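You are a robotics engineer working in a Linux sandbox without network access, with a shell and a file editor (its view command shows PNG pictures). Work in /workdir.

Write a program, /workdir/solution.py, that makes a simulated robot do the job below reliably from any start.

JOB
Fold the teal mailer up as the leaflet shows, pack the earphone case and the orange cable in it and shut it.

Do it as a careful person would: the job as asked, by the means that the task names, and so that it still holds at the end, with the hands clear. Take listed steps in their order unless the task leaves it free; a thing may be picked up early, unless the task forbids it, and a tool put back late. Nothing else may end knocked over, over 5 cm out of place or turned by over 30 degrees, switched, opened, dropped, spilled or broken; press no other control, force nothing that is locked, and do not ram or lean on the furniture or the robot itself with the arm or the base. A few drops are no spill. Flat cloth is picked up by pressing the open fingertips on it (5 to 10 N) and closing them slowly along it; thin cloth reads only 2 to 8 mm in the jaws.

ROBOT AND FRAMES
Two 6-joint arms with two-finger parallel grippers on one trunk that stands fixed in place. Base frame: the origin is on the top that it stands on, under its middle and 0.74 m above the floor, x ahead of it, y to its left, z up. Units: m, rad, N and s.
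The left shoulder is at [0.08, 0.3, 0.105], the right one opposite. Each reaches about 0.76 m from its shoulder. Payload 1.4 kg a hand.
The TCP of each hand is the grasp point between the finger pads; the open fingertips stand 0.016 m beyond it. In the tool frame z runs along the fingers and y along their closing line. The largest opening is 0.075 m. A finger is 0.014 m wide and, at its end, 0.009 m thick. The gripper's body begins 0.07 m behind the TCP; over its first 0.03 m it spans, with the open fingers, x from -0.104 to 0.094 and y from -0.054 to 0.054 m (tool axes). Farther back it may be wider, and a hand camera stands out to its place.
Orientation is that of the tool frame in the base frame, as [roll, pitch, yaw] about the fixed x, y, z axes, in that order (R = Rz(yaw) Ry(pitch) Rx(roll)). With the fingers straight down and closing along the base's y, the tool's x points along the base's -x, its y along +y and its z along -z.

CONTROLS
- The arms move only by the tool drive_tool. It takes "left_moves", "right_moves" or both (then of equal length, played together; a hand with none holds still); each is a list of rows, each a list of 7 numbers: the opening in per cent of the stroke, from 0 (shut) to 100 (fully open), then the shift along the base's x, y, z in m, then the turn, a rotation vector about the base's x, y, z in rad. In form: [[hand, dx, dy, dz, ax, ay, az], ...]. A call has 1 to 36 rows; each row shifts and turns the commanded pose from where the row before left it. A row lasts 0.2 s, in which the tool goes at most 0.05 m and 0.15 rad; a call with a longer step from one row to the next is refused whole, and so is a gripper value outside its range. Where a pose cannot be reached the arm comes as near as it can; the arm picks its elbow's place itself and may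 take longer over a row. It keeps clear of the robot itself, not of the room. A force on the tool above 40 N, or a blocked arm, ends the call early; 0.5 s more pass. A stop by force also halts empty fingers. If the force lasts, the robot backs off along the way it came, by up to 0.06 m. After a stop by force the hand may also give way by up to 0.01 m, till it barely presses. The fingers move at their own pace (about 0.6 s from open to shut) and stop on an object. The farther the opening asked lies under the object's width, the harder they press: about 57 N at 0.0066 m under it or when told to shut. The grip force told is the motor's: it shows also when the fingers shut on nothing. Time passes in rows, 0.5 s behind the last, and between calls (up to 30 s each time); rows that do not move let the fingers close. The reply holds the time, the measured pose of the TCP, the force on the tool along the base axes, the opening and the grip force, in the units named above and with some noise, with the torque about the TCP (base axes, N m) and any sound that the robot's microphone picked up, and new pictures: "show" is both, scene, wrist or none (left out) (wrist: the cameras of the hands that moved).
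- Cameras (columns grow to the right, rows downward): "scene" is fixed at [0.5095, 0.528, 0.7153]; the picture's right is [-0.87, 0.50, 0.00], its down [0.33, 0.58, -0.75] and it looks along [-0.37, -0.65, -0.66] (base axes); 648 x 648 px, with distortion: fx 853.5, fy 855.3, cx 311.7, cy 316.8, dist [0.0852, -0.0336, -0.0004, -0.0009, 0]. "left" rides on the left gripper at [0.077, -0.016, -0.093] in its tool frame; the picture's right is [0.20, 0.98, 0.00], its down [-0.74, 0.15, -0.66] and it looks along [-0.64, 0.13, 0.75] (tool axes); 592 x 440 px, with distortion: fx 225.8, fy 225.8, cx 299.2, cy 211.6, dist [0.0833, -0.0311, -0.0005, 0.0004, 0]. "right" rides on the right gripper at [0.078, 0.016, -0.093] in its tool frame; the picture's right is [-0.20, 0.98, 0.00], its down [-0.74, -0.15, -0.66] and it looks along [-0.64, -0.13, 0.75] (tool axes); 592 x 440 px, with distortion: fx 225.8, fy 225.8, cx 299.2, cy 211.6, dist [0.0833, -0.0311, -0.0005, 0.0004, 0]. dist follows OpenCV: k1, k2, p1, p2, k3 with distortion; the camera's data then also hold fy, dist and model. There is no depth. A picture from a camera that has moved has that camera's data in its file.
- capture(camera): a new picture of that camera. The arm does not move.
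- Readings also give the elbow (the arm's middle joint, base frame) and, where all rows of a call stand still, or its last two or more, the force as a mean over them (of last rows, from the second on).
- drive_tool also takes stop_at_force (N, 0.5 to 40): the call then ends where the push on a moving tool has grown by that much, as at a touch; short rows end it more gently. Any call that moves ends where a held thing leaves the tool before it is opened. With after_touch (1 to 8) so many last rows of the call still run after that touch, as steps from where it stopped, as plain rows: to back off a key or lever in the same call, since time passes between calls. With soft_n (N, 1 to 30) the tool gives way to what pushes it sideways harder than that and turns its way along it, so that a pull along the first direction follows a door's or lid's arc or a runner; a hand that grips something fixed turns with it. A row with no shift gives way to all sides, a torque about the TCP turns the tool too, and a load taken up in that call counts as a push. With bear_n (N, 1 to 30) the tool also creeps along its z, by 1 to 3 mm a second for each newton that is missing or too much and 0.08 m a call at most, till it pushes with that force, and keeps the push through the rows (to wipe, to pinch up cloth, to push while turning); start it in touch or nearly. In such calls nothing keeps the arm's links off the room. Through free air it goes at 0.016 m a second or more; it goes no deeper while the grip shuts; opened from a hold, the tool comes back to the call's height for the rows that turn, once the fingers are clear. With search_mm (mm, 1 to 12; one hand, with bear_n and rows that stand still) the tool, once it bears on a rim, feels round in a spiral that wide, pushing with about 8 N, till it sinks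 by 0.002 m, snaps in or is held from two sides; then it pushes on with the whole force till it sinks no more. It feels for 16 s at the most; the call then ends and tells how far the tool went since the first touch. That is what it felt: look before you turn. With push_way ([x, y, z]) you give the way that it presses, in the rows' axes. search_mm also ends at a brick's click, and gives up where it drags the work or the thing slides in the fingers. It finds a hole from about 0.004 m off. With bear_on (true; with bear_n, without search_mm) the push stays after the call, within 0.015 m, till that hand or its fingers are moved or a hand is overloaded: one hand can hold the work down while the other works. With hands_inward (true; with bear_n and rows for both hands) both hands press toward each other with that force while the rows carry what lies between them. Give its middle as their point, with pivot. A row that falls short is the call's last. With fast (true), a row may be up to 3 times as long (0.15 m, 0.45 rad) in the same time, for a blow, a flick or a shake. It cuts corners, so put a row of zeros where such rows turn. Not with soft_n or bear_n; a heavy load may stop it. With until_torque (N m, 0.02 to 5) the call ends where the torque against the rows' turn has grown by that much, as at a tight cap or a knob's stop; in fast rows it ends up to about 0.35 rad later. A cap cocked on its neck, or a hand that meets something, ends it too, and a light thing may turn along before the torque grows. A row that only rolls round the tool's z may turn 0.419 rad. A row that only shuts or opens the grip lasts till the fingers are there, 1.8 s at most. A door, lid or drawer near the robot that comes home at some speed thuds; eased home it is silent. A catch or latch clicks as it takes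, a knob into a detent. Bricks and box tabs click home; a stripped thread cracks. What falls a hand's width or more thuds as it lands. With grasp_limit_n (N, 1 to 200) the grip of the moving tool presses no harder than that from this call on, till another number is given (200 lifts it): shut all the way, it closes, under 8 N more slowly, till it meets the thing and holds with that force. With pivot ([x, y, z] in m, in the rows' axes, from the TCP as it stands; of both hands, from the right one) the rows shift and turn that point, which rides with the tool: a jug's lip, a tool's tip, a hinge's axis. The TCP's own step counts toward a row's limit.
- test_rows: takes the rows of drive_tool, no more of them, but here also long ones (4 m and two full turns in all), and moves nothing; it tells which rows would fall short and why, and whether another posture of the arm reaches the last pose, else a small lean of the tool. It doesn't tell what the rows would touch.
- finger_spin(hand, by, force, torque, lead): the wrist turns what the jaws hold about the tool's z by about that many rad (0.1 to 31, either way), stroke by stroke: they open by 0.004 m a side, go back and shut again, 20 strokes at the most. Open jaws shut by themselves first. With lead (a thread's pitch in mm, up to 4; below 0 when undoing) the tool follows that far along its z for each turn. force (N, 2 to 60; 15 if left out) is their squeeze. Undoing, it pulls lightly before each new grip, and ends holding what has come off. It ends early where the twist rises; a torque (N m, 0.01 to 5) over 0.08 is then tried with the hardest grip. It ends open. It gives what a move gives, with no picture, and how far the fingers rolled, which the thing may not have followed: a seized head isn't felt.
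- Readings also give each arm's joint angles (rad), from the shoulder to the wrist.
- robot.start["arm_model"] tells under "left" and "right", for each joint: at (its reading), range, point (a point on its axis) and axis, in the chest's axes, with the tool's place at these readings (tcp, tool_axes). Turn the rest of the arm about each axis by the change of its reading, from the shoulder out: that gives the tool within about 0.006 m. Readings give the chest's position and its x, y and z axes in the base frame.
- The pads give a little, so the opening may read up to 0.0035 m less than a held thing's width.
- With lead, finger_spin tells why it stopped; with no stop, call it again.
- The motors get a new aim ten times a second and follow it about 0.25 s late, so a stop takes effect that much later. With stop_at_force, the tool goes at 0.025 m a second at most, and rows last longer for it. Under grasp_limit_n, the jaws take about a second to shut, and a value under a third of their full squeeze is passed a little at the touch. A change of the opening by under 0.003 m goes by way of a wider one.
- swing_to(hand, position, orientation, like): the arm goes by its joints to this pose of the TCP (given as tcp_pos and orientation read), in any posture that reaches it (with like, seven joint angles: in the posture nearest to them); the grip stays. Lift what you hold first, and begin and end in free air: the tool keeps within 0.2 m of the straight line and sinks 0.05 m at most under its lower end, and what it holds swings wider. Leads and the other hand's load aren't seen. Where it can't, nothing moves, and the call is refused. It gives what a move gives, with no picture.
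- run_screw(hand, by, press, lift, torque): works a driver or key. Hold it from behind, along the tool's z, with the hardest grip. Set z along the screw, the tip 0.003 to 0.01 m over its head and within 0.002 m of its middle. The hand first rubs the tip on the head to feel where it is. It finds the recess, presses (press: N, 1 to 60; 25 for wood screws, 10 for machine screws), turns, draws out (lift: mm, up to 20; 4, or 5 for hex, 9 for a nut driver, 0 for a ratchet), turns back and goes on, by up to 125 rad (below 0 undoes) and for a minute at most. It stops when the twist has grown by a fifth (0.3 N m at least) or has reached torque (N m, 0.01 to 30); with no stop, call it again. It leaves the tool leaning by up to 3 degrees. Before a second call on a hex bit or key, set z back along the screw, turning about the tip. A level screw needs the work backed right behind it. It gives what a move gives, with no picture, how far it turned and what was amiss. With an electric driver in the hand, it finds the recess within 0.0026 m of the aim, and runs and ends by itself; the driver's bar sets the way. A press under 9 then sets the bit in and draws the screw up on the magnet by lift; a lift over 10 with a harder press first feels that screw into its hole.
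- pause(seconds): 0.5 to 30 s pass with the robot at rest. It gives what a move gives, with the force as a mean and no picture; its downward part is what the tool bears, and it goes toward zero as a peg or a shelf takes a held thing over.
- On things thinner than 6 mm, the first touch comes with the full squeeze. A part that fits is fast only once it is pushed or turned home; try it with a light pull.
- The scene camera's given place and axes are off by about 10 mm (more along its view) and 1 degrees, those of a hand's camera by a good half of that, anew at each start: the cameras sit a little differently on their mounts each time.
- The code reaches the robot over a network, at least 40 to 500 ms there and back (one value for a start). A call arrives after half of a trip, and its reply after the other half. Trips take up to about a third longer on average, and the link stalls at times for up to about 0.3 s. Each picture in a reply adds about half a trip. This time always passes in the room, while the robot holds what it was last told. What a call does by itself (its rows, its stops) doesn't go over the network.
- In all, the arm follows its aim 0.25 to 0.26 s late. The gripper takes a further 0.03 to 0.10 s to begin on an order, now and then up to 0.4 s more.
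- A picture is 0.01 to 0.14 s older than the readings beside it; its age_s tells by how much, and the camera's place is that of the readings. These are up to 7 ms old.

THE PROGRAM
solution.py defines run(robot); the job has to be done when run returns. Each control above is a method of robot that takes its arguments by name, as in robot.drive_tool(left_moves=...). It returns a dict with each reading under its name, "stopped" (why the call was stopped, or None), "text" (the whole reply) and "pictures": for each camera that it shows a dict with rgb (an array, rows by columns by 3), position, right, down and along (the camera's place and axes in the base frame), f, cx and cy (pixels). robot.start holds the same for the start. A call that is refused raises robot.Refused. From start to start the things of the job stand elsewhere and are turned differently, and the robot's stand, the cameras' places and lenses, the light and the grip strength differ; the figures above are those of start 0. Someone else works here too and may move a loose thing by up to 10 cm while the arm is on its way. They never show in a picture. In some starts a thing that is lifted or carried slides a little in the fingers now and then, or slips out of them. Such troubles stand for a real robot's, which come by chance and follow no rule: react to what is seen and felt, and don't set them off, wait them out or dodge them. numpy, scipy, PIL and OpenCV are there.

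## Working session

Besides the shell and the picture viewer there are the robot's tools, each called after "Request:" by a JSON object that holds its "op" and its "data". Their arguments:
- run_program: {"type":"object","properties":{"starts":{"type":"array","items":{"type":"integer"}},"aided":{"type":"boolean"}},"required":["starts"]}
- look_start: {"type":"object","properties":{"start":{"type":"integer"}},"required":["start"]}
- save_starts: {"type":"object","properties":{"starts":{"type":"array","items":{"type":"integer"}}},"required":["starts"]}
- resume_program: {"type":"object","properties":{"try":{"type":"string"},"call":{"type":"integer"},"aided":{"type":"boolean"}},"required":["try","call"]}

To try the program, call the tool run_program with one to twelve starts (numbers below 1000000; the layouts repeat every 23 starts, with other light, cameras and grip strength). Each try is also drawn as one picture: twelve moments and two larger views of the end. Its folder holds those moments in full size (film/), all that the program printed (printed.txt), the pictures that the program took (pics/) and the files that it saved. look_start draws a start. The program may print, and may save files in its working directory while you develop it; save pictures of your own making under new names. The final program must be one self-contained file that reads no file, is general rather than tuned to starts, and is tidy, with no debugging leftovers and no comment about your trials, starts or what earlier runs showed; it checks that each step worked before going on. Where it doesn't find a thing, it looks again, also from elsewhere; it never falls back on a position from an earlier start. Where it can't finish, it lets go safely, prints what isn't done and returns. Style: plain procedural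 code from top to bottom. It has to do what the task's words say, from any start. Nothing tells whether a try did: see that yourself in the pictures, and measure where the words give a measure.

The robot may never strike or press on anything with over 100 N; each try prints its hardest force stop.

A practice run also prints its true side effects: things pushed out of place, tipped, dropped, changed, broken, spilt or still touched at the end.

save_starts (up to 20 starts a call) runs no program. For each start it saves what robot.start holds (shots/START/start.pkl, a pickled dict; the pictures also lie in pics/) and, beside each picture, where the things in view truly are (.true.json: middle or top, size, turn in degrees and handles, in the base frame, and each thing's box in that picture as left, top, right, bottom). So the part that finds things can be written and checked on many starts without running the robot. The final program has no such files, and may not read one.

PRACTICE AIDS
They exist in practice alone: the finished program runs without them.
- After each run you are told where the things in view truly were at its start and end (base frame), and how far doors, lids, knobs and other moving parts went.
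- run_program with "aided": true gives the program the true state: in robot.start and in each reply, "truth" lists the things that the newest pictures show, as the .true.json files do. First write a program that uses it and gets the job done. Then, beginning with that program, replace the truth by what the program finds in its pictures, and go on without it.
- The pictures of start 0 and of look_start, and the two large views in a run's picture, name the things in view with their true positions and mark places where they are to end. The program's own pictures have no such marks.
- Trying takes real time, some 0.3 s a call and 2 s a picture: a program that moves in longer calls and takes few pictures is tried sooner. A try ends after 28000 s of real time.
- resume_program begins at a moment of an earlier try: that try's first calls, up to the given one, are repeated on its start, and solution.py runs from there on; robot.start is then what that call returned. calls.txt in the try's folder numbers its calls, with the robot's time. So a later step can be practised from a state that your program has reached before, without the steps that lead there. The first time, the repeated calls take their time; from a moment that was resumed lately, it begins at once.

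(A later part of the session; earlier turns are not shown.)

```bash
cd /workdir; cat src/a_core.py
```

```text
"""Fold the teal mailer, pack the earphone case and the orange cable in it, and shut it.

Units are mm, degrees and N; only joint angles are in rad. A side s is 1 for the left and
-1 for the right. The mailer's frame has its origin under the middle of the bottom panel,
u toward the front wall, v to the left and z up. Poses are written for the left hand and
mirrored for the right one.
"""
import cv2
import numpy as np
from scipy.spatial.transform import Rotation

NAME = {1: 'left', -1: 'right', 0: 'scene'}
JOINTS = [0, 1, 3, 4, 5, 6]                      # the six joints among the seven readings
STIFFNESS = np.array([80, 80, 80, 10, 10, 10.])  # of the joints, N m per rad
TIP = 18                                         # from the TCP to the shut fingertips
OPEN = 75
DOWN = np.diag([-1., 1., -1.])
X, Y, Z = np.eye(3)
S = {}                                           # all that is known of the robot and the work


class Trouble(Exception):
    """A step did not work out."""


# ---------------------------------------------------------------- geometry

def turn(axis, degrees):
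    return Rotation.from_rotvec(np.radians(degrees) * np.asarray(axis, float)).as_matrix()


def frame(rotation, origin):
    out = np.eye(4)
    out[:3, :3], out[:3, 3] = rotation, origin
    return out


def carried(frames, points):
    """The points as moved by one 4x4 frame, or each by its own."""
    return np.einsum('...ij,...j->...i', frames[..., :3, :3], points) + frames[..., :3, 3]


def turn_between(a, b):
    return Rotation.from_matrix(b[:3, :3] @ a[:3, :3].T).as_rotvec()


def linkage(points, axes, parents, angles, root=np.eye(4)):
    """The frames of hinged parts at these angles (rad), and the twist of each hinge."""
    frames = np.tile(np.eye(4), (len(axes), 1, 1))
    frames[:, :3, :3] = Rotation.from_rotvec(axes * angles[:, None]).as_matrix()
    frames[:, :3, 3] = points - carried(frames, points)
    for i, parent in enumerate(parents):
        frames[i] = (frames[parent] if parent >= 0 else root) @ frames[i]
    axes = np.einsum('kij,kj->ki', frames[:, :3, :3], axes)
    return frames, np.c_[np.cross(carried(frames, points), axes), axes]


# ---------------------------------------------------------------- the mailer's blank

def cut_blank():
    """(name, side) -> (parent, hinge point, hinge axis, outline) of each panel, lying flat."""
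    def oblong(u0, u1, v0, v1):
        return [(u0, v0), (u1, v0), (u1, v1), (u0, v1)]

    def both_sides(half):
        return half + [(u, -v) for u, v in half[::-1] if v]

    panels = {
        ('bottom', 0): (None, (0, 0), Z, oblong(-56.5, 56.5, -93.3, 93.3)),
        ('front', 0): (('bottom', 0), (56.5, 0), -Y,
                       both_sides([(56.5, 90), (118.7, 90), (118.7, 11), (111, 8), (108, 0)])),
        ('back', 0): (('bottom', 0), (-56.5, 0), Y, oblong(-119.2, -56.5, -90, 90)),
        ('lid', 0): (('back', 0), (-119.2, 0), Y, oblong(-229.1, -119.2, -82, 82)),
        ('tuck', 0): (('lid', 0), (-229.1, 0), Y,
                      both_sides([(-229.1, 77), (-268, 76), (-280, 71), (-285, 58)]))}
    ear = [(58.5, 90), (116, 90), (114.5, 118), (101, 142), (62.5, 142), (58.5, 138)]
    wing = [(-121, 82), (-124, 95), (-131, 108), (-146, 123), (-168, 135), (-203, 135), (-222, 82)]
    for s in (1, -1):
        for name, parent, hinge, outline in (
                ('front ear', ('front', 0), 90, ear),
                ('back ear', ('back', 0), 90, [(-u, v) for u, v in ear]),
                ('outer', ('bottom', 0), 93.3, oblong(-57, 57, 93.3, 156.3)),
                ('top', ('outer', s), 156.3, oblong(-53.5, 53.5, 156.3, 163.2)),
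                ('inner', ('top', s), 163.2, [(-53, 163.2), (53, 163.2), (50, 224), (-50, 224)]),
                ('wing', ('lid', 0), 82, wing)):
            panels[name, s] = (parent, (0, s * hinge), s * X, [(u, s * v) for u, v in outline])
    return panels


CARD = 3.0
PANELS = cut_blank()
KEYS = list(PANELS)
PARENTS = [KEYS.index(p[0]) if p[0] else -1 for p in PANELS.values()]
HINGE_POINTS = np.array([(*p[1], CARD / 2) for p in PANELS.values()])
HINGE_AXES = np.array([p[2] for p in PANELS.values()])


def index(name, s=1):
    return KEYS.index((name, 0) if (name, 0) in PANELS else (name, s))


def mailer_frame(place):
    return frame(turn(Z, place[2]), (place[0], place[1], 0))


def folded(angles, place=(0, 0, 0)):
    return linkage(HINGE_POINTS, HINGE_AXES, PARENTS, np.radians(angles), mailer_frame(place))


def on(panel, u, v, off=0, **angles):
    """Where the blank's point (u, v), off outside the panel, lies once the creases stand at
    these angles; and the way that folds the panel further."""
    all_angles = np.zeros(len(KEYS))
    for name, angle in angles.items():
        all_angles[index(name.replace('_', ' '))] = angle
    part = folded(all_angles)[0][index(panel)]
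    return carried(part, np.array([u, v, -off], float)), part[:3, 2]


# ---------------------------------------------------------------- the arms

def begin(robot):
    S.clear()
    S.update(robot=robot, reply=robot.start, arm={}, sent={}, goal={}, posture={}, clicks=0,
             errors={s: np.zeros(12) for s in NAME})
    chest = np.array(robot.start['chest position'])
    for s in (1, -1):
        model = robot.start['arm_model'][NAME[s]]
        axes = np.array(model['axis'])[JOINTS]
        tool = Rotation.from_matrix(np.array(model['tool_axes']).T).as_matrix()
        S['arm'][s] = dict(at=np.array(model['at'])[JOINTS], limits=np.array(model['range'])[JOINTS],
                           points=1000 * (np.array(model['point'])[JOINTS] + chest),
                           axes=axes / np.linalg.norm(axes, axis=1)[:, None],
                           tips=frame(tool, 1000 * (model['tcp'] + chest) + TIP * tool[:, 2]))
        S['sent'][s] = read_tcp(s)
        take_stock(s)


def call(control, **arguments):
    S['reply'] = getattr(S['robot'], control)(**arguments)
    S['clicks'] += (S['reply'].get('heard') or '').count('click')


def forward(s, q):
    """The frame of the fingertips at joint angles q, the joints' twists and the links' frames."""
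    arm = S['arm'][s]
    links, twists = linkage(arm['points'], arm['axes'], range(-1, 5), q - arm['at'])
    return links[-1] @ arm['tips'], twists, links


def inverse(s, pose, q):
    """Joint angles near q that reach the pose; at a joint's limit the place goes before the turn."""
    low, high = (S['arm'][s]['limits'] + [0.02, -0.02]).T + joint_errors(s)
    for _ in range(40):
        tips, twists, _ = forward(s, q)
        miss = np.r_[pose[:3, 3] - tips[:3, 3], 40 * turn_between(tips, pose)]
        slopes = np.c_[twists[:, :3] + np.cross(twists[:, 3:], tips[:3, 3]), 40 * twists[:, 3:]]
        for _ in range(2):
            step = np.linalg.solve(slopes @ slopes.T + np.eye(6), slopes @ miss)
            slopes[((q <= low) & (step < 0)) | ((q >= high) & (step > 0))] = 0
        q = np.clip(q + step * min(1, 0.3 / (np.abs(step).max() + 1e-9)), low, high)
        if np.abs(step).max() < 5e-4:
            break
    return q


def joint_errors(s):
    """By how much the joints truly stand beyond their readings, as the cameras have shown."""
    return np.radians(S['errors'][s][:6])


def read_joints(s):
    return np.array(S['reply'][NAME[s] + '_joint angles'])[JOINTS]


def read_tcp(s):
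    return frame(Rotation.from_euler('xyz', S['reply'][NAME[s] + '_orientation']).as_matrix(),
                 1000 * np.array(S['reply'][NAME[s] + '_tcp_pos']))


def read_width(s):
    return 1000 * S['reply'][NAME[s] + '_gripper_width']


def fingertips(s):
    return forward(s, read_joints(s) + joint_errors(s))[0]


def take_stock(s):
    """Make the hand's goal the pose in which it stands."""
    S['posture'][s] = read_joints(s) + joint_errors(s)
    S['goal'][s] = (fingertips(s), min(OPEN, read_width(s)), np.zeros(3))


def command(s, q, force):
    """The TCP pose to ask for so that the soft joints stand at q while the fingertips push."""
    tips, twists, _ = forward(s, q)
    torque = twists @ np.r_[force, np.cross(tips[:3, 3], force)] / 1000
    asked = np.clip(q + torque / STIFFNESS - joint_errors(s), *(S['arm'][s]['limits'] + [0.015, -0.015]).T)
    return forward(s, asked)[0] @ frame(np.eye(3), -TIP * Z)


def blend(a, b, share):
    rotation = Rotation.from_rotvec(share * turn_between(a, b)).as_matrix() @ a[:3, :3]
    return frame(rotation, a[:3, 3] + share * (b[:3, 3] - a[:3, 3]))


def plan(steps, speed):
    """One entry a row: side -> (TCP pose to ask for, opening)."""
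    path = []
    for step in steps:
        hands = [s for s in (1, -1) if s in step]
        rows = step.get('rows', 1)
        for s in hands:
            (a, _, push_a), (b, _, push_b) = S['goal'][s], step[s]
            way = np.linalg.norm(b[:3, 3] - a[:3, 3] + 2.5 * (push_b - push_a))
            rows = max(rows, way / step.get('speed', speed), np.linalg.norm(turn_between(a, b)) / 0.13)
        rows = int(np.ceil(rows))
        for share in np.arange(1, rows + 1) / rows:
            path.append({})
            for s in hands:
                (a, _, push_a), (b, width, push_b) = S['goal'][s], step[s]
                S['posture'][s] = inverse(s, blend(a, b, share), S['posture'][s])
                path[-1][s] = command(s, S['posture'][s], push_a + share * (push_b - push_a)), width
        S['goal'].update({s: step[s] for s in hands})
    return path


def send(path, hands, options):
    """Drive as much of the path as fits into one call; returns the entry that each row serves."""
    rows, serves = {s: [] for s in hands}, []
    for i, entry in enumerate(path):
        shift = {s: np.r_[(entry[s][0][:3, 3] - S['sent'][s][:3, 3]) / 1000,
                          turn_between(S['sent'][s], entry[s][0])] for s in hands}
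        longest = 0.048 if i else 0.02
        n = 1 + int(max(max(np.linalg.norm(d[:3]) / longest, np.linalg.norm(d[3:]) / 0.148)
                        for d in shift.values()))
        if len(serves) + n > 36:
            break
        serves += [i] * n
        for s in hands:
            rows[s] += [[float(entry[s][1]) / OPEN * 100, *map(float, shift[s] / n)]] * n
            S['sent'][s] = entry[s][0]
    if not serves:
        raise Trouble('a hand is far from where it should be')
    call('drive_tool', **{NAME[s] + '_moves': rows[s] for s in hands}, **options)
    return serves


def move(*steps, speed=40, **options):
    """Lead the hands through the steps, at most speed mm a row.

    A step maps sides to goals, and may give its own 'speed' or a least number of 'rows'."""
    entry = {s: (S['sent'][s], S['goal'][s][1]) for s in (1, -1)}
    hands = [s for s in (1, -1) if any(s in step for step in steps)]
    path = [entry := entry | row for row in plan(steps, speed)]
    setbacks = 0
    while path:
        serves = send(path, hands, options)
        stopped = S['reply']['stopped']
        short = [line for line in S['reply']['text'].split('\n') if 'out of reach' in line]
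        if not stopped and not short:
            path = path[serves[-1] + 1:]
            continue
        hands = [1, -1] if stopped else hands
        S['sent'].update({s: read_tcp(s) for s in hands})
        why = stopped or short[0]
        setbacks += 3 if stopped and 'held thing' not in stopped else 1
        if setbacks > 5:
            for s in hands:
                take_stock(s)
            raise Trouble(why)
        row = int(''.join(c for c in why.split('row ')[1].split()[0] if c.isdigit()))
        path = path[serves[min(row, len(serves)) - 1] + (not stopped):]


def wait(seconds):
    call('pause', seconds=seconds)


def lean(toward, tilt, yaw):
    """Fingers down at this yaw, then tilted so that the wrist goes toward that compass angle."""
    return turn(turn(Z, toward) @ Y, tilt) @ turn(Z, yaw) @ DOWN


def goal(s, point, rotation, width=0):
    """A step that puts the fingertips at a point of the base frame."""
    return {s: (frame(rotation, point), width, np.zeros(3))}


def at(s, point, rotation, width=0, pad=0, push=(0, 0, 0)):
    """A step in the mailer's frame: the spot pad aside from the middle between the fingertips
    goes to the point and pushes there."""
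    mirror, mailer = np.diag([1, s, 1, 1]), mailer_frame(S['place'])
    pose = frame(rotation, np.asarray(point) - pad * rotation[:, 1])
    force = (mailer @ mirror)[:3, :3] @ push
    return {s: (mailer @ mirror @ pose @ mirror, float(np.clip(width, 0, OPEN)), force)}


def slow(step, speed):
    return step | {'speed': speed}


def lasting(step, rows):
    return step | {'rows': rows}
```

```bash
cd /workdir; cat src/b_vision.py src/c_find.py
```

```text
# ---------------------------------------------------------------- pictures

def sample_blank():
    """A map of the flat blank (2 cells a mm), points along the panels' rims and points on them."""
    chart = np.full((840, 940), -1, np.int8)
    rim = []
    for k, (_, _, _, outline) in enumerate(PANELS.values()):
        corners = np.array(outline, float)
        cv2.fillPoly(chart, [np.round(16 * (corners[:, ::-1] + [235, 295])).astype(np.int32)], k, shift=3)
        sense = np.sign(cv2.contourArea(corners.astype(np.float32), True))
        for a, b in zip(corners, np.roll(corners, -1, 0)):
            length = np.linalg.norm(b - a)
            count = max(1, int(length / 4))
            outward = sense * np.array([b[1] - a[1], a[0] - b[0]]) / length
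            rim += [(k, *(a + (b - a) * (i + 0.5) / count), 0, *outward, 0) for i in range(count)]
    cells = np.mgrid[10:840:28, 8:940:28].reshape(2, -1).T
    cells = cells[chart[tuple(cells.T)] >= 0]
    rim = np.array(rim)
    return (chart, rim[:, 0].astype(int), rim[:, 1:4], rim[:, 4:],
            chart[tuple(cells.T)], np.c_[cells / 2 - [295, 235], np.full(len(cells), CARD / 2)])


CHART, RIM_PANEL, RIM, RIM_OUTWARD, SPOT_PANEL, SPOTS = sample_blank()
FOLLOWS = np.eye(len(KEYS), dtype=bool)          # [a, b]: panel a moves with the crease of b
for _child, _parent in enumerate(PARENTS[1:], 1):
    FOLLOWS[_child] |= FOLLOWS[_parent]
CUBE = np.array([(x, y, z) for x in (-1, 1) for y in (-1, 1) for z in (-1, 1)])


def make_view(s, picture):
    """A picture without its distortion, with colour maps and the readings that go with it."""
    lens = np.array([[picture['f'], 0, picture['cx']], [0, picture.get('fy', picture['f']), picture['cy']], [0, 0, 1]])
    rgb = cv2.undistort(picture['rgb'], lens, np.array(picture.get('dist', np.zeros(5)), float))
    red, green, blue = cv2.split(cv2.GaussianBlur(rgb.astype(np.float32), (0, 0), 0.7) + 6)
    axes = Rotation.from_matrix(np.c_[picture['right'], picture['down'], picture['along']]).as_matrix()
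    view = dict(side=s, lens=lens, camera=frame(axes, 1000 * np.array(picture['position'])), rgb=(red, green, blue),
                teal=np.log(green / red) - 2 * np.maximum(0, np.log(blue / green) - 0.15),
                joints={h: read_joints(h) for h in (1, -1)}, widths={h: read_width(h) for h in (1, -1)})
    view['hidden'] = robot_mask(view) | cv2.dilate(np.uint8(rgb.max(2) == 0), np.ones((7, 7)))
    return view


def take(*sides):
    """New views from these cameras, once the arms have come to rest."""
    wait(0.5)
    return [make_view(s, S['robot'].capture(camera=NAME[s])['pictures'][NAME[s]]) for s in sides]


def camera(view, errors=None, slack=0):
    """The camera's true frame, and how it moves with each joint's error and with those of its mount."""
    s = view['side']
    errors = S['errors'][s] if errors is None else errors
    pose = view['camera'] @ frame(Rotation.from_rotvec(np.radians(errors[9:])).as_matrix(), errors[6:9])
    twists = np.zeros((6, 6))
    if s:
        tips, twists, _ = forward(s, view['joints'][s] + np.radians(errors[:6] + slack))
        pose = tips @ np.linalg.inv(forward(s, view['joints'][s])[0]) @ pose
    axes = pose[:3, :3].T
    return pose, np.r_[np.radians(twists), np.c_[axes, 0 * axes], np.radians(np.c_[np.cross(pose[:3, 3], axes), axes])]


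def project(view, pose, points):
    """The pixels of points, and their depths."""
    seen = (points - pose[:3, 3]) @ pose[:3, :3] @ view['lens'].T
    return seen[..., :2] / np.maximum(seen[..., 2:], 1), seen[..., 2]


def pick(image, pixels, outside=0):
    """The image's values at these pixels."""
    flat = np.clip(pixels, -9, 9999).reshape(-1, pixels.shape[-2], 2).astype(np.float32)
    if not flat.size:
        return np.zeros(pixels.shape[:-1])
    values = cv2.remap(image, flat, None, cv2.INTER_LINEAR, borderMode=cv2.BORDER_CONSTANT, borderValue=outside)
    return values.reshape(pixels.shape[:-1])


def robot_mask(view):
    """Where the robot itself may stand in the picture."""
    finger = np.array([(7, 0, -1), (7, 4, -1), (-7, 0, -1), (-7, 4, -1), (8, 12, -28),
                       (10, 0, -84), (10, 20, -84), (-62, 0, -84), (-62, 20, -84)])
    solids = [CUBE * [42, 42, 40] + [0, 0, 40], CUBE * [20, 20, 400] + [0, 0, 400]]
    for s in (1, -1):
        tips, _, links = forward(s, view['joints'][s] + joint_errors(s))
        parts = [(finger + [0, view['widths'][s] / 2, 0]) * [1, side, 1] for side in (1, -1)]
        parts.append(CUBE * [36, 54, 20] + [-18, 0, -105])
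        if s != view['side']:
            parts += [CUBE * [55, 20, 22] + [45, -16 * s, -125], CUBE * [32, 32, 45] + [0, 0, -140]]
            hubs = carried(links, S['arm'][s]['points'])
            solids += [np.r_[a + 30 * CUBE, b + 30 * CUBE] for a, b in zip(hubs, hubs[1:])]
        solids += [carried(tips, part) for part in parts]
    mask, pose = np.zeros(view['teal'].shape, np.uint8), camera(view)[0]
    for solid in solids:
        pixels, depths = project(view, pose, solid)
        if (depths > 10).sum() > 2:
            cv2.fillConvexPoly(mask, cv2.convexHull(pixels[depths > 10].astype(np.int32)), 1)
    return cv2.dilate(mask, np.ones((11, 11)))


def first_hit(frames, eye, points):
    """How far along the way from the eye to each point the mailer is first met (1 is at the point)."""
    eyes = np.einsum('kji,kj->ki', frames[:, :3, :3], eye - frames[:, :3, 3])
    ways = (points - eye) @ frames[:, :3, :3]
    shares = (CARD * (eyes[:, 2:] > CARD / 2) - eyes[:, 2:]) / (ways[..., 2] + 1e-9)
    cells = 2 * (eyes[:, None, :2] + shares[..., None] * ways[..., :2] + [295, 235])
    cells = np.clip(np.round(cells), 0, np.array(CHART.shape) - 1).astype(int)
    met = (CHART[cells[..., 0], cells[..., 1]] == np.arange(len(frames))[:, None]) & (shares > 0)
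    return np.where(met, shares, np.inf).min(0)


def visible_rim(view, pose, frames):
    """The rim points in sight: panel, place, pixel, the picture's outward direction there,
    pixels a mm along the rim, and whether no card lies behind."""
    eye, parts = pose[:3, 3], frames[RIM_PANEL]
    upper = np.einsum('kj,kj->k', frames[:, :3, 2], eye - frames[:, :3, 3]) > CARD / 2
    points = carried(parts, RIM + np.outer(upper[RIM_PANEL], CARD * Z))
    outward = np.einsum('nij,nj->ni', parts[:, :3, :3], RIM_OUTWARD)
    along = np.cross(parts[:, :3, 2], outward)
    pixels, depths = project(view, pose, points)
    across = (project(view, pose, points + along)[0] - pixels)[:, ::-1] * [1, -1]
    scale = np.linalg.norm(across, axis=1) + 1e-9
    spread = ((project(view, pose, points + outward)[0] - pixels) * across).sum(1) / scale
    i = np.flatnonzero((depths > 25) & (np.abs(spread) > 0.08) & (pick(view['hidden'], pixels, 1) == 0))
    hits = first_hit(frames, eye, points[i] - outward[i])
    i = i[(hits > 0.99) & np.isfinite(hits)]
    aside = np.cross(points[i] - eye, along[i])
    aside *= (np.sign((aside * outward[i]).sum(1)) / np.linalg.norm(aside, axis=1))[:, None]
    free = np.isinf(first_hit(frames, eye, points[i] + aside * np.maximum(2, 3 * depths[i, None] / view['lens'][0, 0])))
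    return RIM_PANEL[i], points[i], pixels[i], across[i] * (np.sign(spread) / scale)[i, None], scale[i], free


def find_edges(view, pixels, across, reach):
    """How many pixels beyond each rim point the teal ends, and whether it does within reach."""
    offsets = np.arange(-reach - 3, reach + 4.)
    lines = pixels[:, None] + offsets[:, None] * across[:, None]
    teal = pick(view['teal'], lines) > 0.4
    level = pick(view['rgb'][1] - view['rgb'][0], lines)
    fall = level[:, :-2] - level[:, 2:]
    ends = teal[:, :-6] & ~teal[:, 6:] & (pick(view['hidden'], lines, 1)[:, 3:-3] == 0)
    score = ends * np.clip(fall[:, 2:-2] / np.maximum(level[:, :-6] + 8, 8), 0, 1) * (1 - np.abs(offsets[3:-3]) / (2 * reach))
    best, n = score.argmax(1), np.arange(len(pixels))
    before, peak, after = fall[n, best + 1], fall[n, best + 2], fall[n, best + 3]
    fine = np.clip((before - after) / np.minimum(2 * (before - 2 * peak + after), -1e-3), -1, 1)
    return offsets[best + 3] + fine, score[n, best] > 0.1


def fit(views, doubt, reaches=(18, 12, 8, 5, 4, 4), learn=False):
    """Bring the mailer's place and creases to where the views show them; doubt is by how many
    degrees each crease may be off. With learn, the errors of joints and mounts are kept too.
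    Returns the share of the mailer's outline that is found where it should be."""
    n, sides = 3 + len(KEYS), list(NAME)
    prior = np.r_[S['place'], S['angles'], *S['errors'].values(), np.zeros(6 * len(views))]
    weights = np.diag(np.r_[30, 30, 10, np.maximum(doubt, 0.01), np.ones(36), np.full(6 * len(views), 0.2)] ** -2.)
    weights[n:n + 36, n:n + 36] = S['certainty']
    x = prior.copy()
    for reach in reaches:
        frames, hinges = folded(x[3:n], x[:3])
        whole = np.array([[1, 0, 0, 0, 0, 0], [0, 1, 0, 0, 0, 0], np.radians([x[1], -x[0], 0, 0, 0, 1])])
        slopes, misses, trusts, expected = [], [], [], 1e-9
        for k, view in enumerate(views):
            own, play = n + 12 * sides.index(view['side']), n + 36 + 6 * k
            pose, twists = camera(view, x[own:own + 12], x[play:play + 6])
            panel, points, pixels, across, scale, free = visible_rim(view, pose, frames)
            miss, found = find_edges(view, pixels, across, reach)
            pull = np.stack([((project(view, pose, points + 0.1 * e)[0] - pixels) * across).sum(1) / 0.1 for e in (X, Y, Z)], 1)
            wrench = np.c_[pull, np.cross(points, pull)]
            slope = np.zeros((len(points), len(x)))
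            slope[:, :3] = wrench @ whole.T
            slope[:, 3:n] = np.radians(wrench @ hinges.T) * FOLLOWS[panel]
            slope[:, own:own + 12] = -wrench @ twists.T
            slope[:, play:play + 6] = slope[:, own:own + 6]
            trust, used = np.minimum(1, scale / 1.5), found & free
            slopes.append(slope[used]), misses.append(miss[used]), trusts.append(trust[used])
            expected += trust[free].sum()
        slope, miss, trust = np.concatenate(slopes), np.concatenate(misses), np.concatenate(trusts)
        change, spread = np.zeros(len(x)), max(reach / 5, 0.8)
        for _ in range(6):
            weight = trust / (1 + ((miss - slope @ change) / spread) ** 2) / (2 * spread) ** 2
            certainty = slope.T @ (slope * weight[:, None]) + weights
            change = np.linalg.solve(certainty, slope.T @ (weight * miss) + weights @ (prior - x))
        x += change
    unsure = np.linalg.inv(certainty)
    S.update(place=x[:3], angles=x[3:n], unsure=np.sqrt(np.diag(unsure))[:n])
    if learn:
        S['errors'] = dict(zip(sides, x[n:n + 36].reshape(3, 12)))
        S['certainty'] = np.linalg.inv(unsure[n:n + 36, n:n + 36])
    return trust[np.abs(miss - slope @ change) < 1.5].sum() / expected


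def evidence(view):
    """1 where the picture is teal, 0 where the robot may hide the mailer, -1 elsewhere."""
    return cv2.GaussianBlur(np.where(view['teal'] > 0.4, 1, view['hidden'] - 1.).astype(np.float32), (0, 0), 3)


def search(views, centre, spans, steps):
    """Put the mailer at that place of a grid where it covers the most teal."""
    spots = carried(folded(S['angles'])[0][SPOT_PANEL], SPOTS)
    xs, ys, yaws = (c + np.arange(-span, span + 1, step) for c, span, step in zip(centre, spans, steps))
    shifts = np.array([(x, y, 0) for x in xs for y in ys])
    scores = np.zeros((len(yaws), len(shifts)))
    for view in views:
        pose, teal = camera(view)[0], evidence(view)
        for i, yaw in enumerate(yaws):
            scores[i] += pick(teal, project(view, pose, shifts[:, None] + spots @ turn(Z, yaw).T)[0]).sum(1)
    i, j = np.unravel_index(scores.argmax(), scores.shape)
    S['place'] = np.array([*shifts[j, :2], yaws[i]], float)


def forget_errors():
    """Start from joints that read true and cameras that sit as told, neither of which is sure."""
    hand = [2.5] * 6 + [3, 3, 5, 0.6, 0.6, 0.6]
    S['errors'] = {s: np.zeros(12) for s in NAME}
    S['certainty'] = np.diag(np.array(hand + hand + [1] * 6 + [10, 10, 20, 1, 1, 1]) ** -2.)


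def look(**expected):
    """Look at the mailer from where the hands are. The creases named have been worked on and
    should stand at about these angles."""
    S['views'] = take(1, -1, 0)
    S['expected'] = expected


def angle(name, s=1):
    return S['angles'][index(name, s)]


# ---------------------------------------------------------------- the table and the loose things

TABLE = np.moveaxis(np.mgrid[-60:480:2., -700:600:2.], 0, -1)
SIZES = {'earphone case': (62, 46, 20), 'orange cable': (102, 29, 19)}


def from_above(view, image, z, outside=0):
    """The image as a map of the level plane at height z."""
    pixels, depths = project(view, camera(view)[0], np.dstack([TABLE, np.full(TABLE.shape[:2], z)]))
    return np.where(depths > 20, pick(image.astype(np.float32), pixels, outside), outside)


def table_edge(views):
    """The x at which the table's pale top meets the red strip along its front."""
    places = []
    for view in views:
        red, green, blue = view['rgb']
        strip = from_above(view, (red > 1.55 * green) & (view['hidden'] == 0), 0) > 0.5
        top = from_above(view, (np.abs(np.log(red / green)) < 0.25) & (green > 70) & (view['hidden'] == 0), 0) > 0.5
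        meets = top[:-12] & top[3:-9] & ~strip[5:-7] & strip[6:-6] & strip[9:-3] & (np.abs(TABLE[6:-6, :, 1]) < 300)
        places += list(TABLE[6:-6][meets][:, 0] - 1)
    places = [x for x in places if x > 220]
    if len(places) < 30:
        raise Trouble("the table's front edge is not in sight")
    return np.median(places)


def spot(thing, views):
    """(x, y, yaw, share in sight) of the thing in the view that shows most of it, or None."""
    length, width, height = SIZES[thing]
    best = None
    for view in views:
        red, green, blue = view['rgb']
        warm, yellow = np.log(red / green), np.log(green / blue)
        if thing == 'earphone case':
            coloured = (yellow < -0.22) & (warm > 0.02) & (warm - yellow > 0.42)
        else:
            coloured = (warm > 0.33) & (yellow > 0.45) & (yellow > 0.7 * warm)
        layers = [cv2.morphologyEx(np.uint8(from_above(view, coloured, z) > 0.5), cv2.MORPH_CLOSE, np.ones((6, 6)))
                  for z in (0.3 * height, 0.75 * height)]
        ground = cv2.morphologyEx(layers[0] & layers[1] & (TABLE[..., 0] < S['edge']), cv2.MORPH_OPEN, np.ones((3, 3)))
        count, labels = cv2.connectedComponents(ground)
        for label in range(1, count):
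            cells = TABLE[labels == label]
            (x, y), (a, b), yaw = cv2.minAreaRect(cells.astype(np.float32))
            a, b, yaw = (a, b, yaw) if a > b else (b, a, yaw + 90)
            share = 4 * len(cells) / (length * width)
            worth = min(share, 0.7) - 0.1 * (view['side'] == 0) - np.hypot(*(view['camera'][:2, 3] - (x, y))) / 5000
            if share > 0.1 and a < 1.4 * length and b < width + 22 and (best is None or worth > best[0]):
                best = worth, np.array([x, y, yaw, share])
```

```bash
cd /workdir; cat src/d_steps.py
```

```text
# ---------------------------------------------------------------- poses and moves that the steps share

def both(pose, *args):
    return pose(1, *args) | pose(-1, *args)


def watch(s):
    return at(s, (20, 165, 125), lean(90, 15, -90), OPEN)


def aside(s):
    return goal(s, (260, 290 * s, 140), lean(90 * s, 5, -70 * s), OPEN)


def ready(s, width=0):
    return at(s, (0, 200, 100), lean(90, 45, -50), width)


def along_wall(s, point, tilt, pitch, gap, width=None, push=(0, 0, 0)):
    """Jaws across a side wall; the inner pad's tip goes to the point while they are gap apart."""
    return at(s, point, turn(X, -tilt) @ turn(Y, pitch) @ DOWN, gap if width is None else width, -gap / 2, push)


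def sideways(s, point, width, pad=0, roll=0, tilt=61, toward=90, push=(0, 0, 0)):
    """The hand comes from the side with its jaws along u."""
    return at(s, point, turn(Y, roll) @ lean(toward, tilt, toward - 180), width, pad, push)


def spring(stiffness, degrees, arm):
    """The force that holds a crease of this stiffness (N m per rad) at an angle, at this arm."""
    return 1000 * stiffness * np.radians(0.46 * degrees + 5) * np.clip(degrees / 20, 0, 1) / arm


def press_down(pose, force, above=25):
    """Hold the card to the table; pose(z, force) gives the hand."""
    move(pose(above), slow(pose(2), 8), slow(pose(2, force), 8))


def push_home(s, step):
    """Push ever harder, until the fingertips have come to the step's goal."""
    pose, width, push = step[s]
    for share in (0.4, 0.7, 1, 1.3, 1.6):
        move(step | {s: (pose, width, share * push)}, speed=12)
        if (pose[:3, 3] - fingertips(s)[:3, 3]) @ push < 2 * np.linalg.norm(push):
            break


def shutting(pose):
    """Steps that shut the jaws gently; pose(width) gives the hand."""
    return [lasting(pose(34), 2)] + [pose(width) for width in (27, 21, 16, 11, 7, 4, 0, 0)]


def carry(target, hands, parts=5):
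    """Slide the mailer to a new place; hands() gives the poses that hold it."""
    start, steps = S['place'], []
    for share in np.arange(1, parts + 1) / parts:
        S['place'] = start + share * (np.array(target) - start)
        steps.append(hands())
    move(*steps, speed=10)


def front_grip(s, width=0, z=22, v=45, u=57.5, force=0, against=0):
    return at(s, (u, v, z), lean(82, 37, -90), width, push=(-against, 0, -force))


def grip_front(s):
    move(front_grip(s, OPEN, 95, 90), front_grip(s, OPEN, 85), slow(front_grip(s, OPEN), 20),
         *shutting(lambda width: front_grip(s, width)))


def release_front(s):
    move(slow(front_grip(s), 12), *[front_grip(s, width) for width in (8, 15, 22, 30)],
         front_grip(s, 30, 90), front_grip(s, 30, 100, 130, 40))


# ---------------------------------------------------------------- getting ready

def calibrate(postures, views):
    """Learn the errors of the joints and cameras from views of the flat blank."""
    for posture in postures:
        move(posture)
        views = views + take(1, -1)
    search(views[:3], S['place'], (15, 15, 6), (15, 15, 6))
    if fit(views, np.zeros(len(KEYS)), (45, 35, 25, 18, 12, 8, 5, 4, 4), learn=True) < 0.7:
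        raise Trouble('the views of the flat mailer do not agree')
    S['edge'] = table_edge(views)
    S['views'] = views
    for s in (1, -1):
        take_stock(s)


def find_blank():
    forget_errors()
    S.update(place=np.array([250., 0, 0]), angles=np.zeros(len(KEYS)))
    move(both(lambda s: at(s, (0, 290, 150), lean(90, 5, -80), OPEN)))
    views = take(1, -1, 0)
    search(views, (220, -40, 0), (120, 220, 56), (20, 20, 8))
    found = S['place']
    S['place'] = np.array([max(found[0], 250), np.clip(found[1], -130, 100), 0])
    postures = [both(lambda s: at(s, (0, 160, 110), lean(90, 10, -70), OPEN)),
                both(lambda s: at(s, (10, 150, 90), lean(90, 35, -40), OPEN)),
                both(lambda s: at(s, (-10, 110, 100), DOWN, OPEN))]
    S['place'] = found
    calibrate(postures, views)


def find(thing):
    """Where the thing lies; the hands look round for it if need be."""
    seen = spot(thing, S['views'])
    for x, y in ((260, 290), (260, 420), (240, 180), (300, 500)):
        if seen is not None and seen[3] > 0.4:
            return seen
        move(*[goal(s, (x, s * y, 140), lean(90 * s, 5, -70 * s), OPEN) for s in (1, -1)])
        S['views'] = take(1, -1, 0)
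        seen = spot(thing, S['views'])
    raise Trouble(f'the {thing} is not in sight')


def reachable(s, steps):
    """Whether the hand can take these poses without meeting its limits or the robot."""
    rows, q, last = [], S['posture'][s], S['sent'][s]
    for step in steps:
        pose = step[s][0]
        q = inverse(s, pose, q)
        tips, asked = forward(s, q)[0], command(s, q, np.zeros(3))
        if np.linalg.norm(tips[:3, 3] - pose[:3, 3]) > 2 or np.linalg.norm(turn_between(tips, pose)) > 0.05:
            return False
        rows.append([100., *map(float, (asked[:3, 3] - last[:3, 3]) / 1000), *map(float, turn_between(last, asked))])
        last = asked
    return 'every row is in reach' in S['robot'].test_rows(**{NAME[s] + '_moves': rows})['text']


def pick_up(thing, s, grips):
    """Take the thing with hand s. A grip is (the hand's turn against the thing's length, the yaw
    that the hand should be near). Returns the grip's turn and the hand's rotation."""
    seen = find(thing)
    for _ in range(4):
        for (against, near), tilt in ((grip, tilt) for grip in grips for tilt in (0, 12, 25, 38)):
            yaw = (seen[2] + against - near + 90) % 180 - 90 + near
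            rotation = lean(yaw, tilt, yaw)
            over = lambda z, width=OPEN: goal(s, (*(seen[:2] + (z - 10) * np.tan(np.radians(tilt / 2)) * turn(Z, yaw)[:2, 0]), z), rotation, width)
            if reachable(s, [over(70), over(35), over(4)]):
                break
        else:
            raise Trouble(f'the {thing} cannot be reached')
        move(over(70))
        last, S['views'] = seen, take(s)
        seen = find(thing)
        if np.hypot(*(seen - last)[:2]) < 6 and abs((seen[2] - last[2] + 90) % 180 - 90) < 8:
            break
    move(over(30), slow(over(4), 10))
    move(lasting(over(4, 0), 5), grasp_limit_n=30)
    move(over(70, 0), speed=20)
    if not holds(thing, s):
        move(lasting(over(70), 3), grasp_limit_n=200)
        S['views'] = take(s)
        raise Trouble(f'the {thing} is not in the hand')
    return against, rotation


def holds(thing, s):
    return read_width(s) > 0.35 * SIZES[thing][1]


def park_case():
    """Set the case down where the mailer does not pass and the left hand can take it later."""
    x, y, yaw, _ = find('earphone case')
    if y < 0 or (x > 190 and y > 275 and abs(yaw % 180 - 90) < 30):
        return
    against, rotation = pick_up('earphone case', 1, [(0, -60), (90, 0)])
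    facing = -rotation[:, 0]
    rotation = turn(Z, against - 80 - np.degrees(np.arctan2(facing[1], facing[0]))) @ rotation
    over = lambda z, width=0: goal(1, (232, 295, z), rotation, width)
    move(over(70), over(20), slow(over(3), 8), speed=30)
    move(lasting(over(3, OPEN), 4), slow(over(70, OPEN), 20), grasp_limit_n=200)


def drag(target):
    """Take the flat blank by the rims of its front ears and slide it."""
    beside = lambda v, z: both(lambda s: at(s, (82, v, z), DOWN))
    move(beside(168, 70), beside(168, 25), slow(beside(168, -4), 8), slow(beside(132, -4), 10))
    carry(target, lambda: beside(132, -4))
    move(beside(170, -4), beside(170, 60), speed=20)


def bring_to_edge():
    """Lay the blank so that its front wall sticks out over the table's edge."""
    drag((S['edge'] - 22, 32, 0))
    move(both(lambda s: at(s, (0, 170, 110), lean(90, 10, -80), OPEN)))
    views = take(1, -1, 0)
    search(views, S['place'], (100, 100, 24), (20, 20, 8))
    calibrate([both(lambda s: at(s, (-40, 110, 110), DOWN, OPEN)),
               both(lambda s: along_wall(s, (0, 110, 70), 30, 22, 50)),
               both(lambda s: at(s, (-30, 200, 70), lean(90, 50, -30), OPEN)),
               both(lambda s: at(s, (0, 150, 60), lean(90, 37, -90), OPEN)),
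               both(ready, OPEN)], views)
    move(both(watch))


# ---------------------------------------------------------------- the front and back walls

def raise_back():
    """Tip the blank on the table's edge, slip a finger under the lid's wing and swing the lid over."""
    def lever(z):
        return at(1, (104, 60, z), lean(150, 15, -30))

    def anchor(u, v):
        return lambda z, force=0: at(1, (u, v, z), lean(88, 54, 0), push=(0, 0, -force))

    def finger(point, tilt, roll, push=(0, 0, 0), toward=90):
        return at(-1, point, lean(toward, tilt, toward - 90 + roll), OPEN, 37, push)

    def lift(degrees, arm, v, tilt, roll, off, stiffness=0.5, toward=90):
        point, way = on('back', -56.5 - arm, v, off, back=degrees)
        return finger(point, tilt, roll, way * spring(stiffness, degrees, arm), toward)

    middle, side = anchor(8, 60), anchor(14, 112)
    move(lever(70) | ready(-1, OPEN), lever(25) | finger((-90, 165, 70), 30, 0),
         finger((-160, 155, 35), 62, 10), finger((-168, 155, 12), 66, 10))
    move(lever(-19), speed=6)
    move(finger((-170, 105, 12), 66, 10), speed=15)
    move(slow(lever(25), 8), middle(45))
    press_down(middle, 25)
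    move(lift(20, 112, 98, 66, 20, 4), lift(40, 110, 95, 66, 38, 1), lift(62, 108, 92, 66, 55, -2),
         lift(85, 105, 90, 66, 68, -5), lift(105, 102, 88, 66, 75, -8), lift(85, 105, 90, 66, 68, -5, 0.3),
         lift(62, 108, 90, 66, 55, -2, 0), lift(50, 108, 88, 66, 48, 2, 0), speed=15)
    move(slow(middle(4), 15), middle(16), side(16))
    press_down(side, 25, 16)
    move(lift(62, 108, 84, 66, 55, -2, 0.2), lift(85, 105, 80, 66, 68, -5), lift(105, 102, 74, 66, 75, -8),
         lift(122, 100, 70, 64, 78, -9), lift(138, 98, 70, 60, 80, -10), lift(152, 98, 70, 56, 80, -10), speed=15)
    move(lift(122, 100, 72, 64, 78, -5, 0.2), lift(100, 102, 76, 66, 75, -2, 0), lift(85, 105, 80, 66, 68, 3, 0),
         lift(76, 108, 95, 66, 65, 10, 0, 92), lift(76, 108, 170, 66, 65, 10, 0, 95), speed=12)
    move(finger((-20, 210, 100), 40, 30, toward=92), slow(side(4), 15), side(30), both(ready), both(watch))
    look(back=72, wing=6)


def raise_front():
    def anchor(z, force=0):
        return at(1, (-15, -15, z), lean(92, 30, -90), push=(0, 0, -force))

    def fold(degrees, toward, tilt, arm, off, stiffness=0.45):
        point, way = on('front', 56.5 + arm, 35, off, front=degrees)
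        return at(-1, point, lean(toward, tilt, 0), push=way * spring(stiffness, degrees, arm))

    move(at(-1, (100, 150, 70), lean(100, 35, 0)) | at(1, (30, 100, 40), lean(92, 42, -45)),
         at(1, (10, 40, 30), lean(92, 33, -82)), at(-1, (138, 50, 20), lean(88, 62, 0)) | anchor(25))
    press_down(anchor, 22)
    move(at(-1, (136, 35, -28), lean(88, 62, 0)), at(-1, (110, 35, -28), lean(74, 64, 0)), speed=20)
    move(fold(0, 74, 64, 54, 20), fold(30, 75, 64, 52, 12), fold(60, 75, 62, 50, 8), fold(90, 72, 58, 50, 8),
         fold(115, 72, 54, 48, 8), fold(135, 75, 50, 48, 7), fold(155, 77, 48, 50, 6, 0.5), speed=12)
    push_home(-1, fold(164, 77, 48, 50, 4, 0.8))
    wait(10)
    move(fold(135, 80, 47, 48, 9, 0), fold(110, 80, 47, 48, 11, 0), fold(85, 80, 47, 48, 13, 0),
         fold(80, 80, 47, 95, 13, 0), speed=15)
    move(slow(anchor(4), 15), anchor(40), at(1, (0, 60, 85), lean(90, 34, -85)),
         at(1, (0, 150, 95), lean(90, 45, -50)) | at(-1, (20, 200, 100), lean(95, 45, -30)), both(watch))
    look(front=94, front_ear=-15)


def set_back():
    """Bend the back wall far over by itself, so that it stays upright."""
    def anchor(z, force=0, v=122):
        return at(1, (-2, v, z), lean(90, 54, 0), push=(0, 0, -force))

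    def fold(degrees, toward, tilt, off, stiffness=0.45):
        point, way = on('back', -104.5, 60, off, back=degrees)
        return at(-1, point, lean(toward, tilt, -90), push=way * spring(stiffness, degrees, 48))

    move(both(ready), anchor(70, v=150) | at(-1, (-85, 200, 70), lean(125, 58, -70)),
         anchor(25) | at(-1, (-98, 165, 42), lean(148, 62, -90)))
    press_down(anchor, 24)
    move(at(-1, (-98, 60, 42), lean(150, 62, -90)), speed=25)
    move(fold(72, 150, 62, 8, 0), fold(90, 145, 56, 8, 0.1), fold(108, 140, 48, 8, 0.2), fold(125, 135, 38, 7, 0.3),
         fold(140, 130, 30, 6), fold(155, 125, 25, 5, 0.55), fold(172, 122, 22, 5, 0.6), speed=12)
    wait(10)
    move(fold(135, 130, 32, 7, 0), fold(110, 140, 48, 9, 0), fold(85, 145, 56, 11, 0),
         at(-1, (-88, 60, 46), lean(145, 58, -90)), speed=15)
    move(at(-1, (-88, 170, 48), lean(140, 58, -90)), at(-1, (-40, 210, 100), lean(100, 45, -50)), speed=25)
    move(slow(anchor(4), 15), anchor(30), both(ready), both(watch))
    look(back=94, back_ear=-10, lid=-8)


def nudge_back(s):
    """Push the back wall upright again, while the other hand holds the front wall."""
    def fold(degrees, toward, tilt, off, force=0):
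        point, way = on('back', -104.5, 60, off, back=degrees)
        return at(s, point, lean(toward, tilt, -90), push=force * way) | front_grip(-s, against=0.7 * force)

    move(ready(s), at(s, (-85, 200, 70), lean(125, 58, -70)), at(s, (-98, 165, 42), lean(148, 62, -90)))
    move(at(s, (-98, 60, 42), lean(150, 62, -90)), slow(fold(80, 150, 60, 8), 12), slow(fold(91, 146, 56, 7, 3), 10), speed=25)
    wait(3)
    move(fold(85, 146, 56, 11), at(s, (-88, 60, 46), lean(145, 58, -90)), speed=15)
    move(at(s, (-88, 170, 48), lean(140, 58, -90)), at(s, (-40, 210, 100), lean(100, 45, -50)), speed=25)


# ---------------------------------------------------------------- the ears

def fold_back_ear(s):
    def fold(degrees, off=8, stiffness=0.08, back=86):
        point, way = on('back ear', -72.5, 128, off, back=back, back_ear=degrees)
        return at(s, point, lean(90, 55, -10), push=way * spring(stiffness, degrees, 38))

    move(at(s, (-30, 200, 70), lean(90, 50, -30)), at(s, (-106, 175, 24), lean(90, 55, -10)),
         at(s, (-106, 124, 18), lean(90, 55, -10)))
    move(fold(-35, 14), fold(-10, 12), fold(25, 11), fold(60), fold(90), fold(115), fold(138), speed=12)
    push_home(s, fold(164, 2, 0.1, 80))
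    wait(8)
    move(fold(140, 8, 0), fold(115, 8, 0), fold(90, 14, 0), at(s, (-20, 160, 50), lean(90, 55, -10)), speed=20)


def fold_front_ear(s):
    def finger(point, push=(0, 0, 0)):
        return at(s, point, lean(90, 39, -90), push=push)

    def fold(degrees, off=9, stiffness=0.07):
        point, way = on('front ear', 78.5, 130, off, front=89, front_ear=degrees)
        return finger(point, way * spring(stiffness, degrees, 40))

    move(at(s, (10, 165, 90), lean(90, 48, -50)), finger((50, 150, 90)), finger((100, 130, 85)), finger((100, 127, 22)))
    move(fold(-10, 12), fold(25), fold(60), fold(90), fold(115), fold(135), speed=12)
    push_home(s, fold(150, 7))
    wait(7)
    move(fold(135, 9, 0), fold(115, 9, 0), fold(90, 14, 0), finger((15, 130, 40)), speed=20)
    move(finger((15, 160, 100)))


def fold_ears(s):
    grip_front(-s)
    move(ready(s))
    fold_back_ear(s)
    fold_front_ear(s)
    if s < 0:
        nudge_back(s)
    release_front(-s)
    move(both(watch))
    look(side=s, back=85, back_ear=92, front_ear=92)


# ---------------------------------------------------------------- the side walls

def flatten_wing(s):
    """Push the lid's wing back out of the side flap's way, while the other hand holds the front wall."""
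    def fold(degrees, off, force=0):
        point, way = on('wing', -176, 118, -CARD - off, back=angle('back'), lid=angle('lid'), wing=degrees)
        return sideways(s, point, 0, push=-force * way)

    bent = angle('wing', s)
    move(sideways(s, (-5, 165, 130), 0), slow(fold(bent, 24), 25), slow(fold(0, 8, 1), 8), slow(fold(-14, 6, 2), 8))
    wait(1)
    move(slow(fold(0, 24), 15), sideways(s, (-5, 185, 125), 0), at(s, (0, 220, 100), lean(95, 48, -35)))


def raise_side(s):
    """Tip the mailer to get a finger under the side flap, stand its outer wall up and bend the rest inward."""
    def finger(v, z):
        return at(s, (12, v, z), lean(90, 58, 0))

    def tipped(degrees):
        rotation = turn(X, -degrees)
        return at(-s, rotation @ [57.5, 45 - 94.5, 22] + 94.5 * Y, rotation @ lean(82, 37, -90))

    def lift(outer, bend, arm, off, tilt, pitch, force, width=0):
        point, way = on('inner', 0, 163.2 + arm, off, outer=outer, top=0.6 * bend, inner=0.4 * bend)
        return along_wall(s, point, tilt, pitch, width, push=way * force)

    grip_front(-s)
    carry((min(320, S['edge'] - 35), 18 * s, 0), lambda: front_grip(-s) | at(s, (0, 220, 100), lean(95, 48, -35)))
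    look()
    if angle('wing', s) > 5:
        flatten_wing(s)
        look(side=s, wing=-3)
    move(finger(245, 50), lasting(slow(finger(245, 15) | tipped(10), 12), 8), slow(finger(200, 15), 12))
    move(lasting(front_grip(-s), 5), front_grip(-s, force=14), speed=8)
    move(lift(25, 6, 34, 16, 58, 5, 0), lift(45, 8, 32, 10, 58, 10, 1), lift(65, 10, 34, 7, 60, 14, 1), speed=12)
    carry((min(297, S['edge'] - 50), 25 * s, 12 * s), lambda: lift(65, 10, 34, 7, 60, 14, 1) | front_grip(-s), 8)
    look(side=s, outer=62, top=5, inner=5)
    move(front_grip(-s, force=14) | lift(70, 10, 37, 6, 60, 20, 1), lasting(lift(75, 10, 39, 5, 60, 22, 1, OPEN), 4),
         lift(90, 14, 42, 3, 60, 24, 1.5, OPEN), speed=12)
    move(curl(s, 35, 25, 56, 25, (0, -2, -1), gap=72), curl(s, 55, 42, 48, 26, (0, -2, -2), slack=2),
         curl(s, 72, 55, 40, 28, (0, -1, -3)), curl(s, 87, 63, 33, 28, (0, -1, -3), u=-6), speed=12)
    release_front(-s)
    move(watch(-s))
    look(side=s, outer=90, top=82, inner=12)


def curl(s, bend, top, tilt, pitch, push, arm=42, u=-4, gap=None, slack=0):
    """The inner pad bends the inner wall, in all by bend, while the outer pad backs the outer wall."""
    point = on('inner', u, 163.2 + arm, outer=90, top=top, inner=bend - top)[0]
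    across, slant = 94.8 + slack - point[1], np.radians(tilt)
    if gap is None:
        gap = across / np.cos(slant) if tilt > 0 else across * np.cos(slant) - (65 - point[2]) * np.sin(slant)
    return lasting(along_wall(s, point, tilt, pitch, min(gap, OPEN), push=push), 2)


def latch_side(s):
    """Roll the inner wall down over the ears and press its tabs into their slots."""
    def clamp(u, width, force, tilt=-5):
        return along_wall(s, (u, 82 - 0.5 * (tilt + 5), 31), tilt, 20, 14, width, -force * turn(Y, 18) @ Z)

    def on_top(z, force=0):
        return along_wall(s, (0, 87, z), 0, 17, 0, push=(0, 0, -force))

    clicks = S['clicks']
    move(curl(s, 98, 72, 24, 27, (0, 0, -3), 42, -8), curl(s, 112, 88, 14, 25, (0, 0, -3), 40, -11),
         curl(s, 125, 95, 7, 23, (0, 0, -4), 38, -13), curl(s, 140, 100, 2, 21, (0, 0, -4), 37, -14))
    for u in (-15, -19, -23):
        move(curl(s, 152, 100, -2, 20, (0, 0, -4), 36, u), curl(s, 160, 100, -5, 20, (0, 0, -4), 35, u))
        move(*[clamp(u, width, 4) for width in (19, 14, 8, 0, 0, 0)])
        if read_width(s) < 11.5:
            move(lasting(clamp(u, 0, 10, -13), 4))
            move(lasting(clamp(u, 0, 14, -22), 4))
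            if S['clicks'] == clicks:
                move(lasting(clamp(u, 0, 20, -12), 5), grasp_limit_n=15)
            move(lasting(clamp(u, 0, 2), 4))
            break
    pose = fingertips(s)
    away = mailer_frame(S['place'])[:3, :3]
    move(lasting(goal(s, pose[:3, 3], pose[:3, :3], 38), 3),
         goal(s, pose[:3, 3] + away @ [14, 5 * s, 45], turn(away[:, 0], -10 * s) @ pose[:3, :3], 38), speed=15,
         grasp_limit_n=200)
    move(watch(s))
    look(side=s, outer=90, top=82, inner=98, back_ear=90, front_ear=90)
    move(lasting(on_top(80), 4), slow(on_top(68), 10), slow(on_top(66, 16), 8))
    move(slow(on_top(70), 15), along_wall(s, (15, 95, 85), 10, 12, 0), watch(s))
    look(side=s, top=88, inner=92)


def roll_side(s):
    raise_side(s)
    latch_side(s)


def centre():
    grip_front(1)
    carry((min(305, S['edge'] - 50), 0, 0), lambda: front_grip(1) | watch(-1))
    release_front(1)
    move(both(watch))
    look()
```

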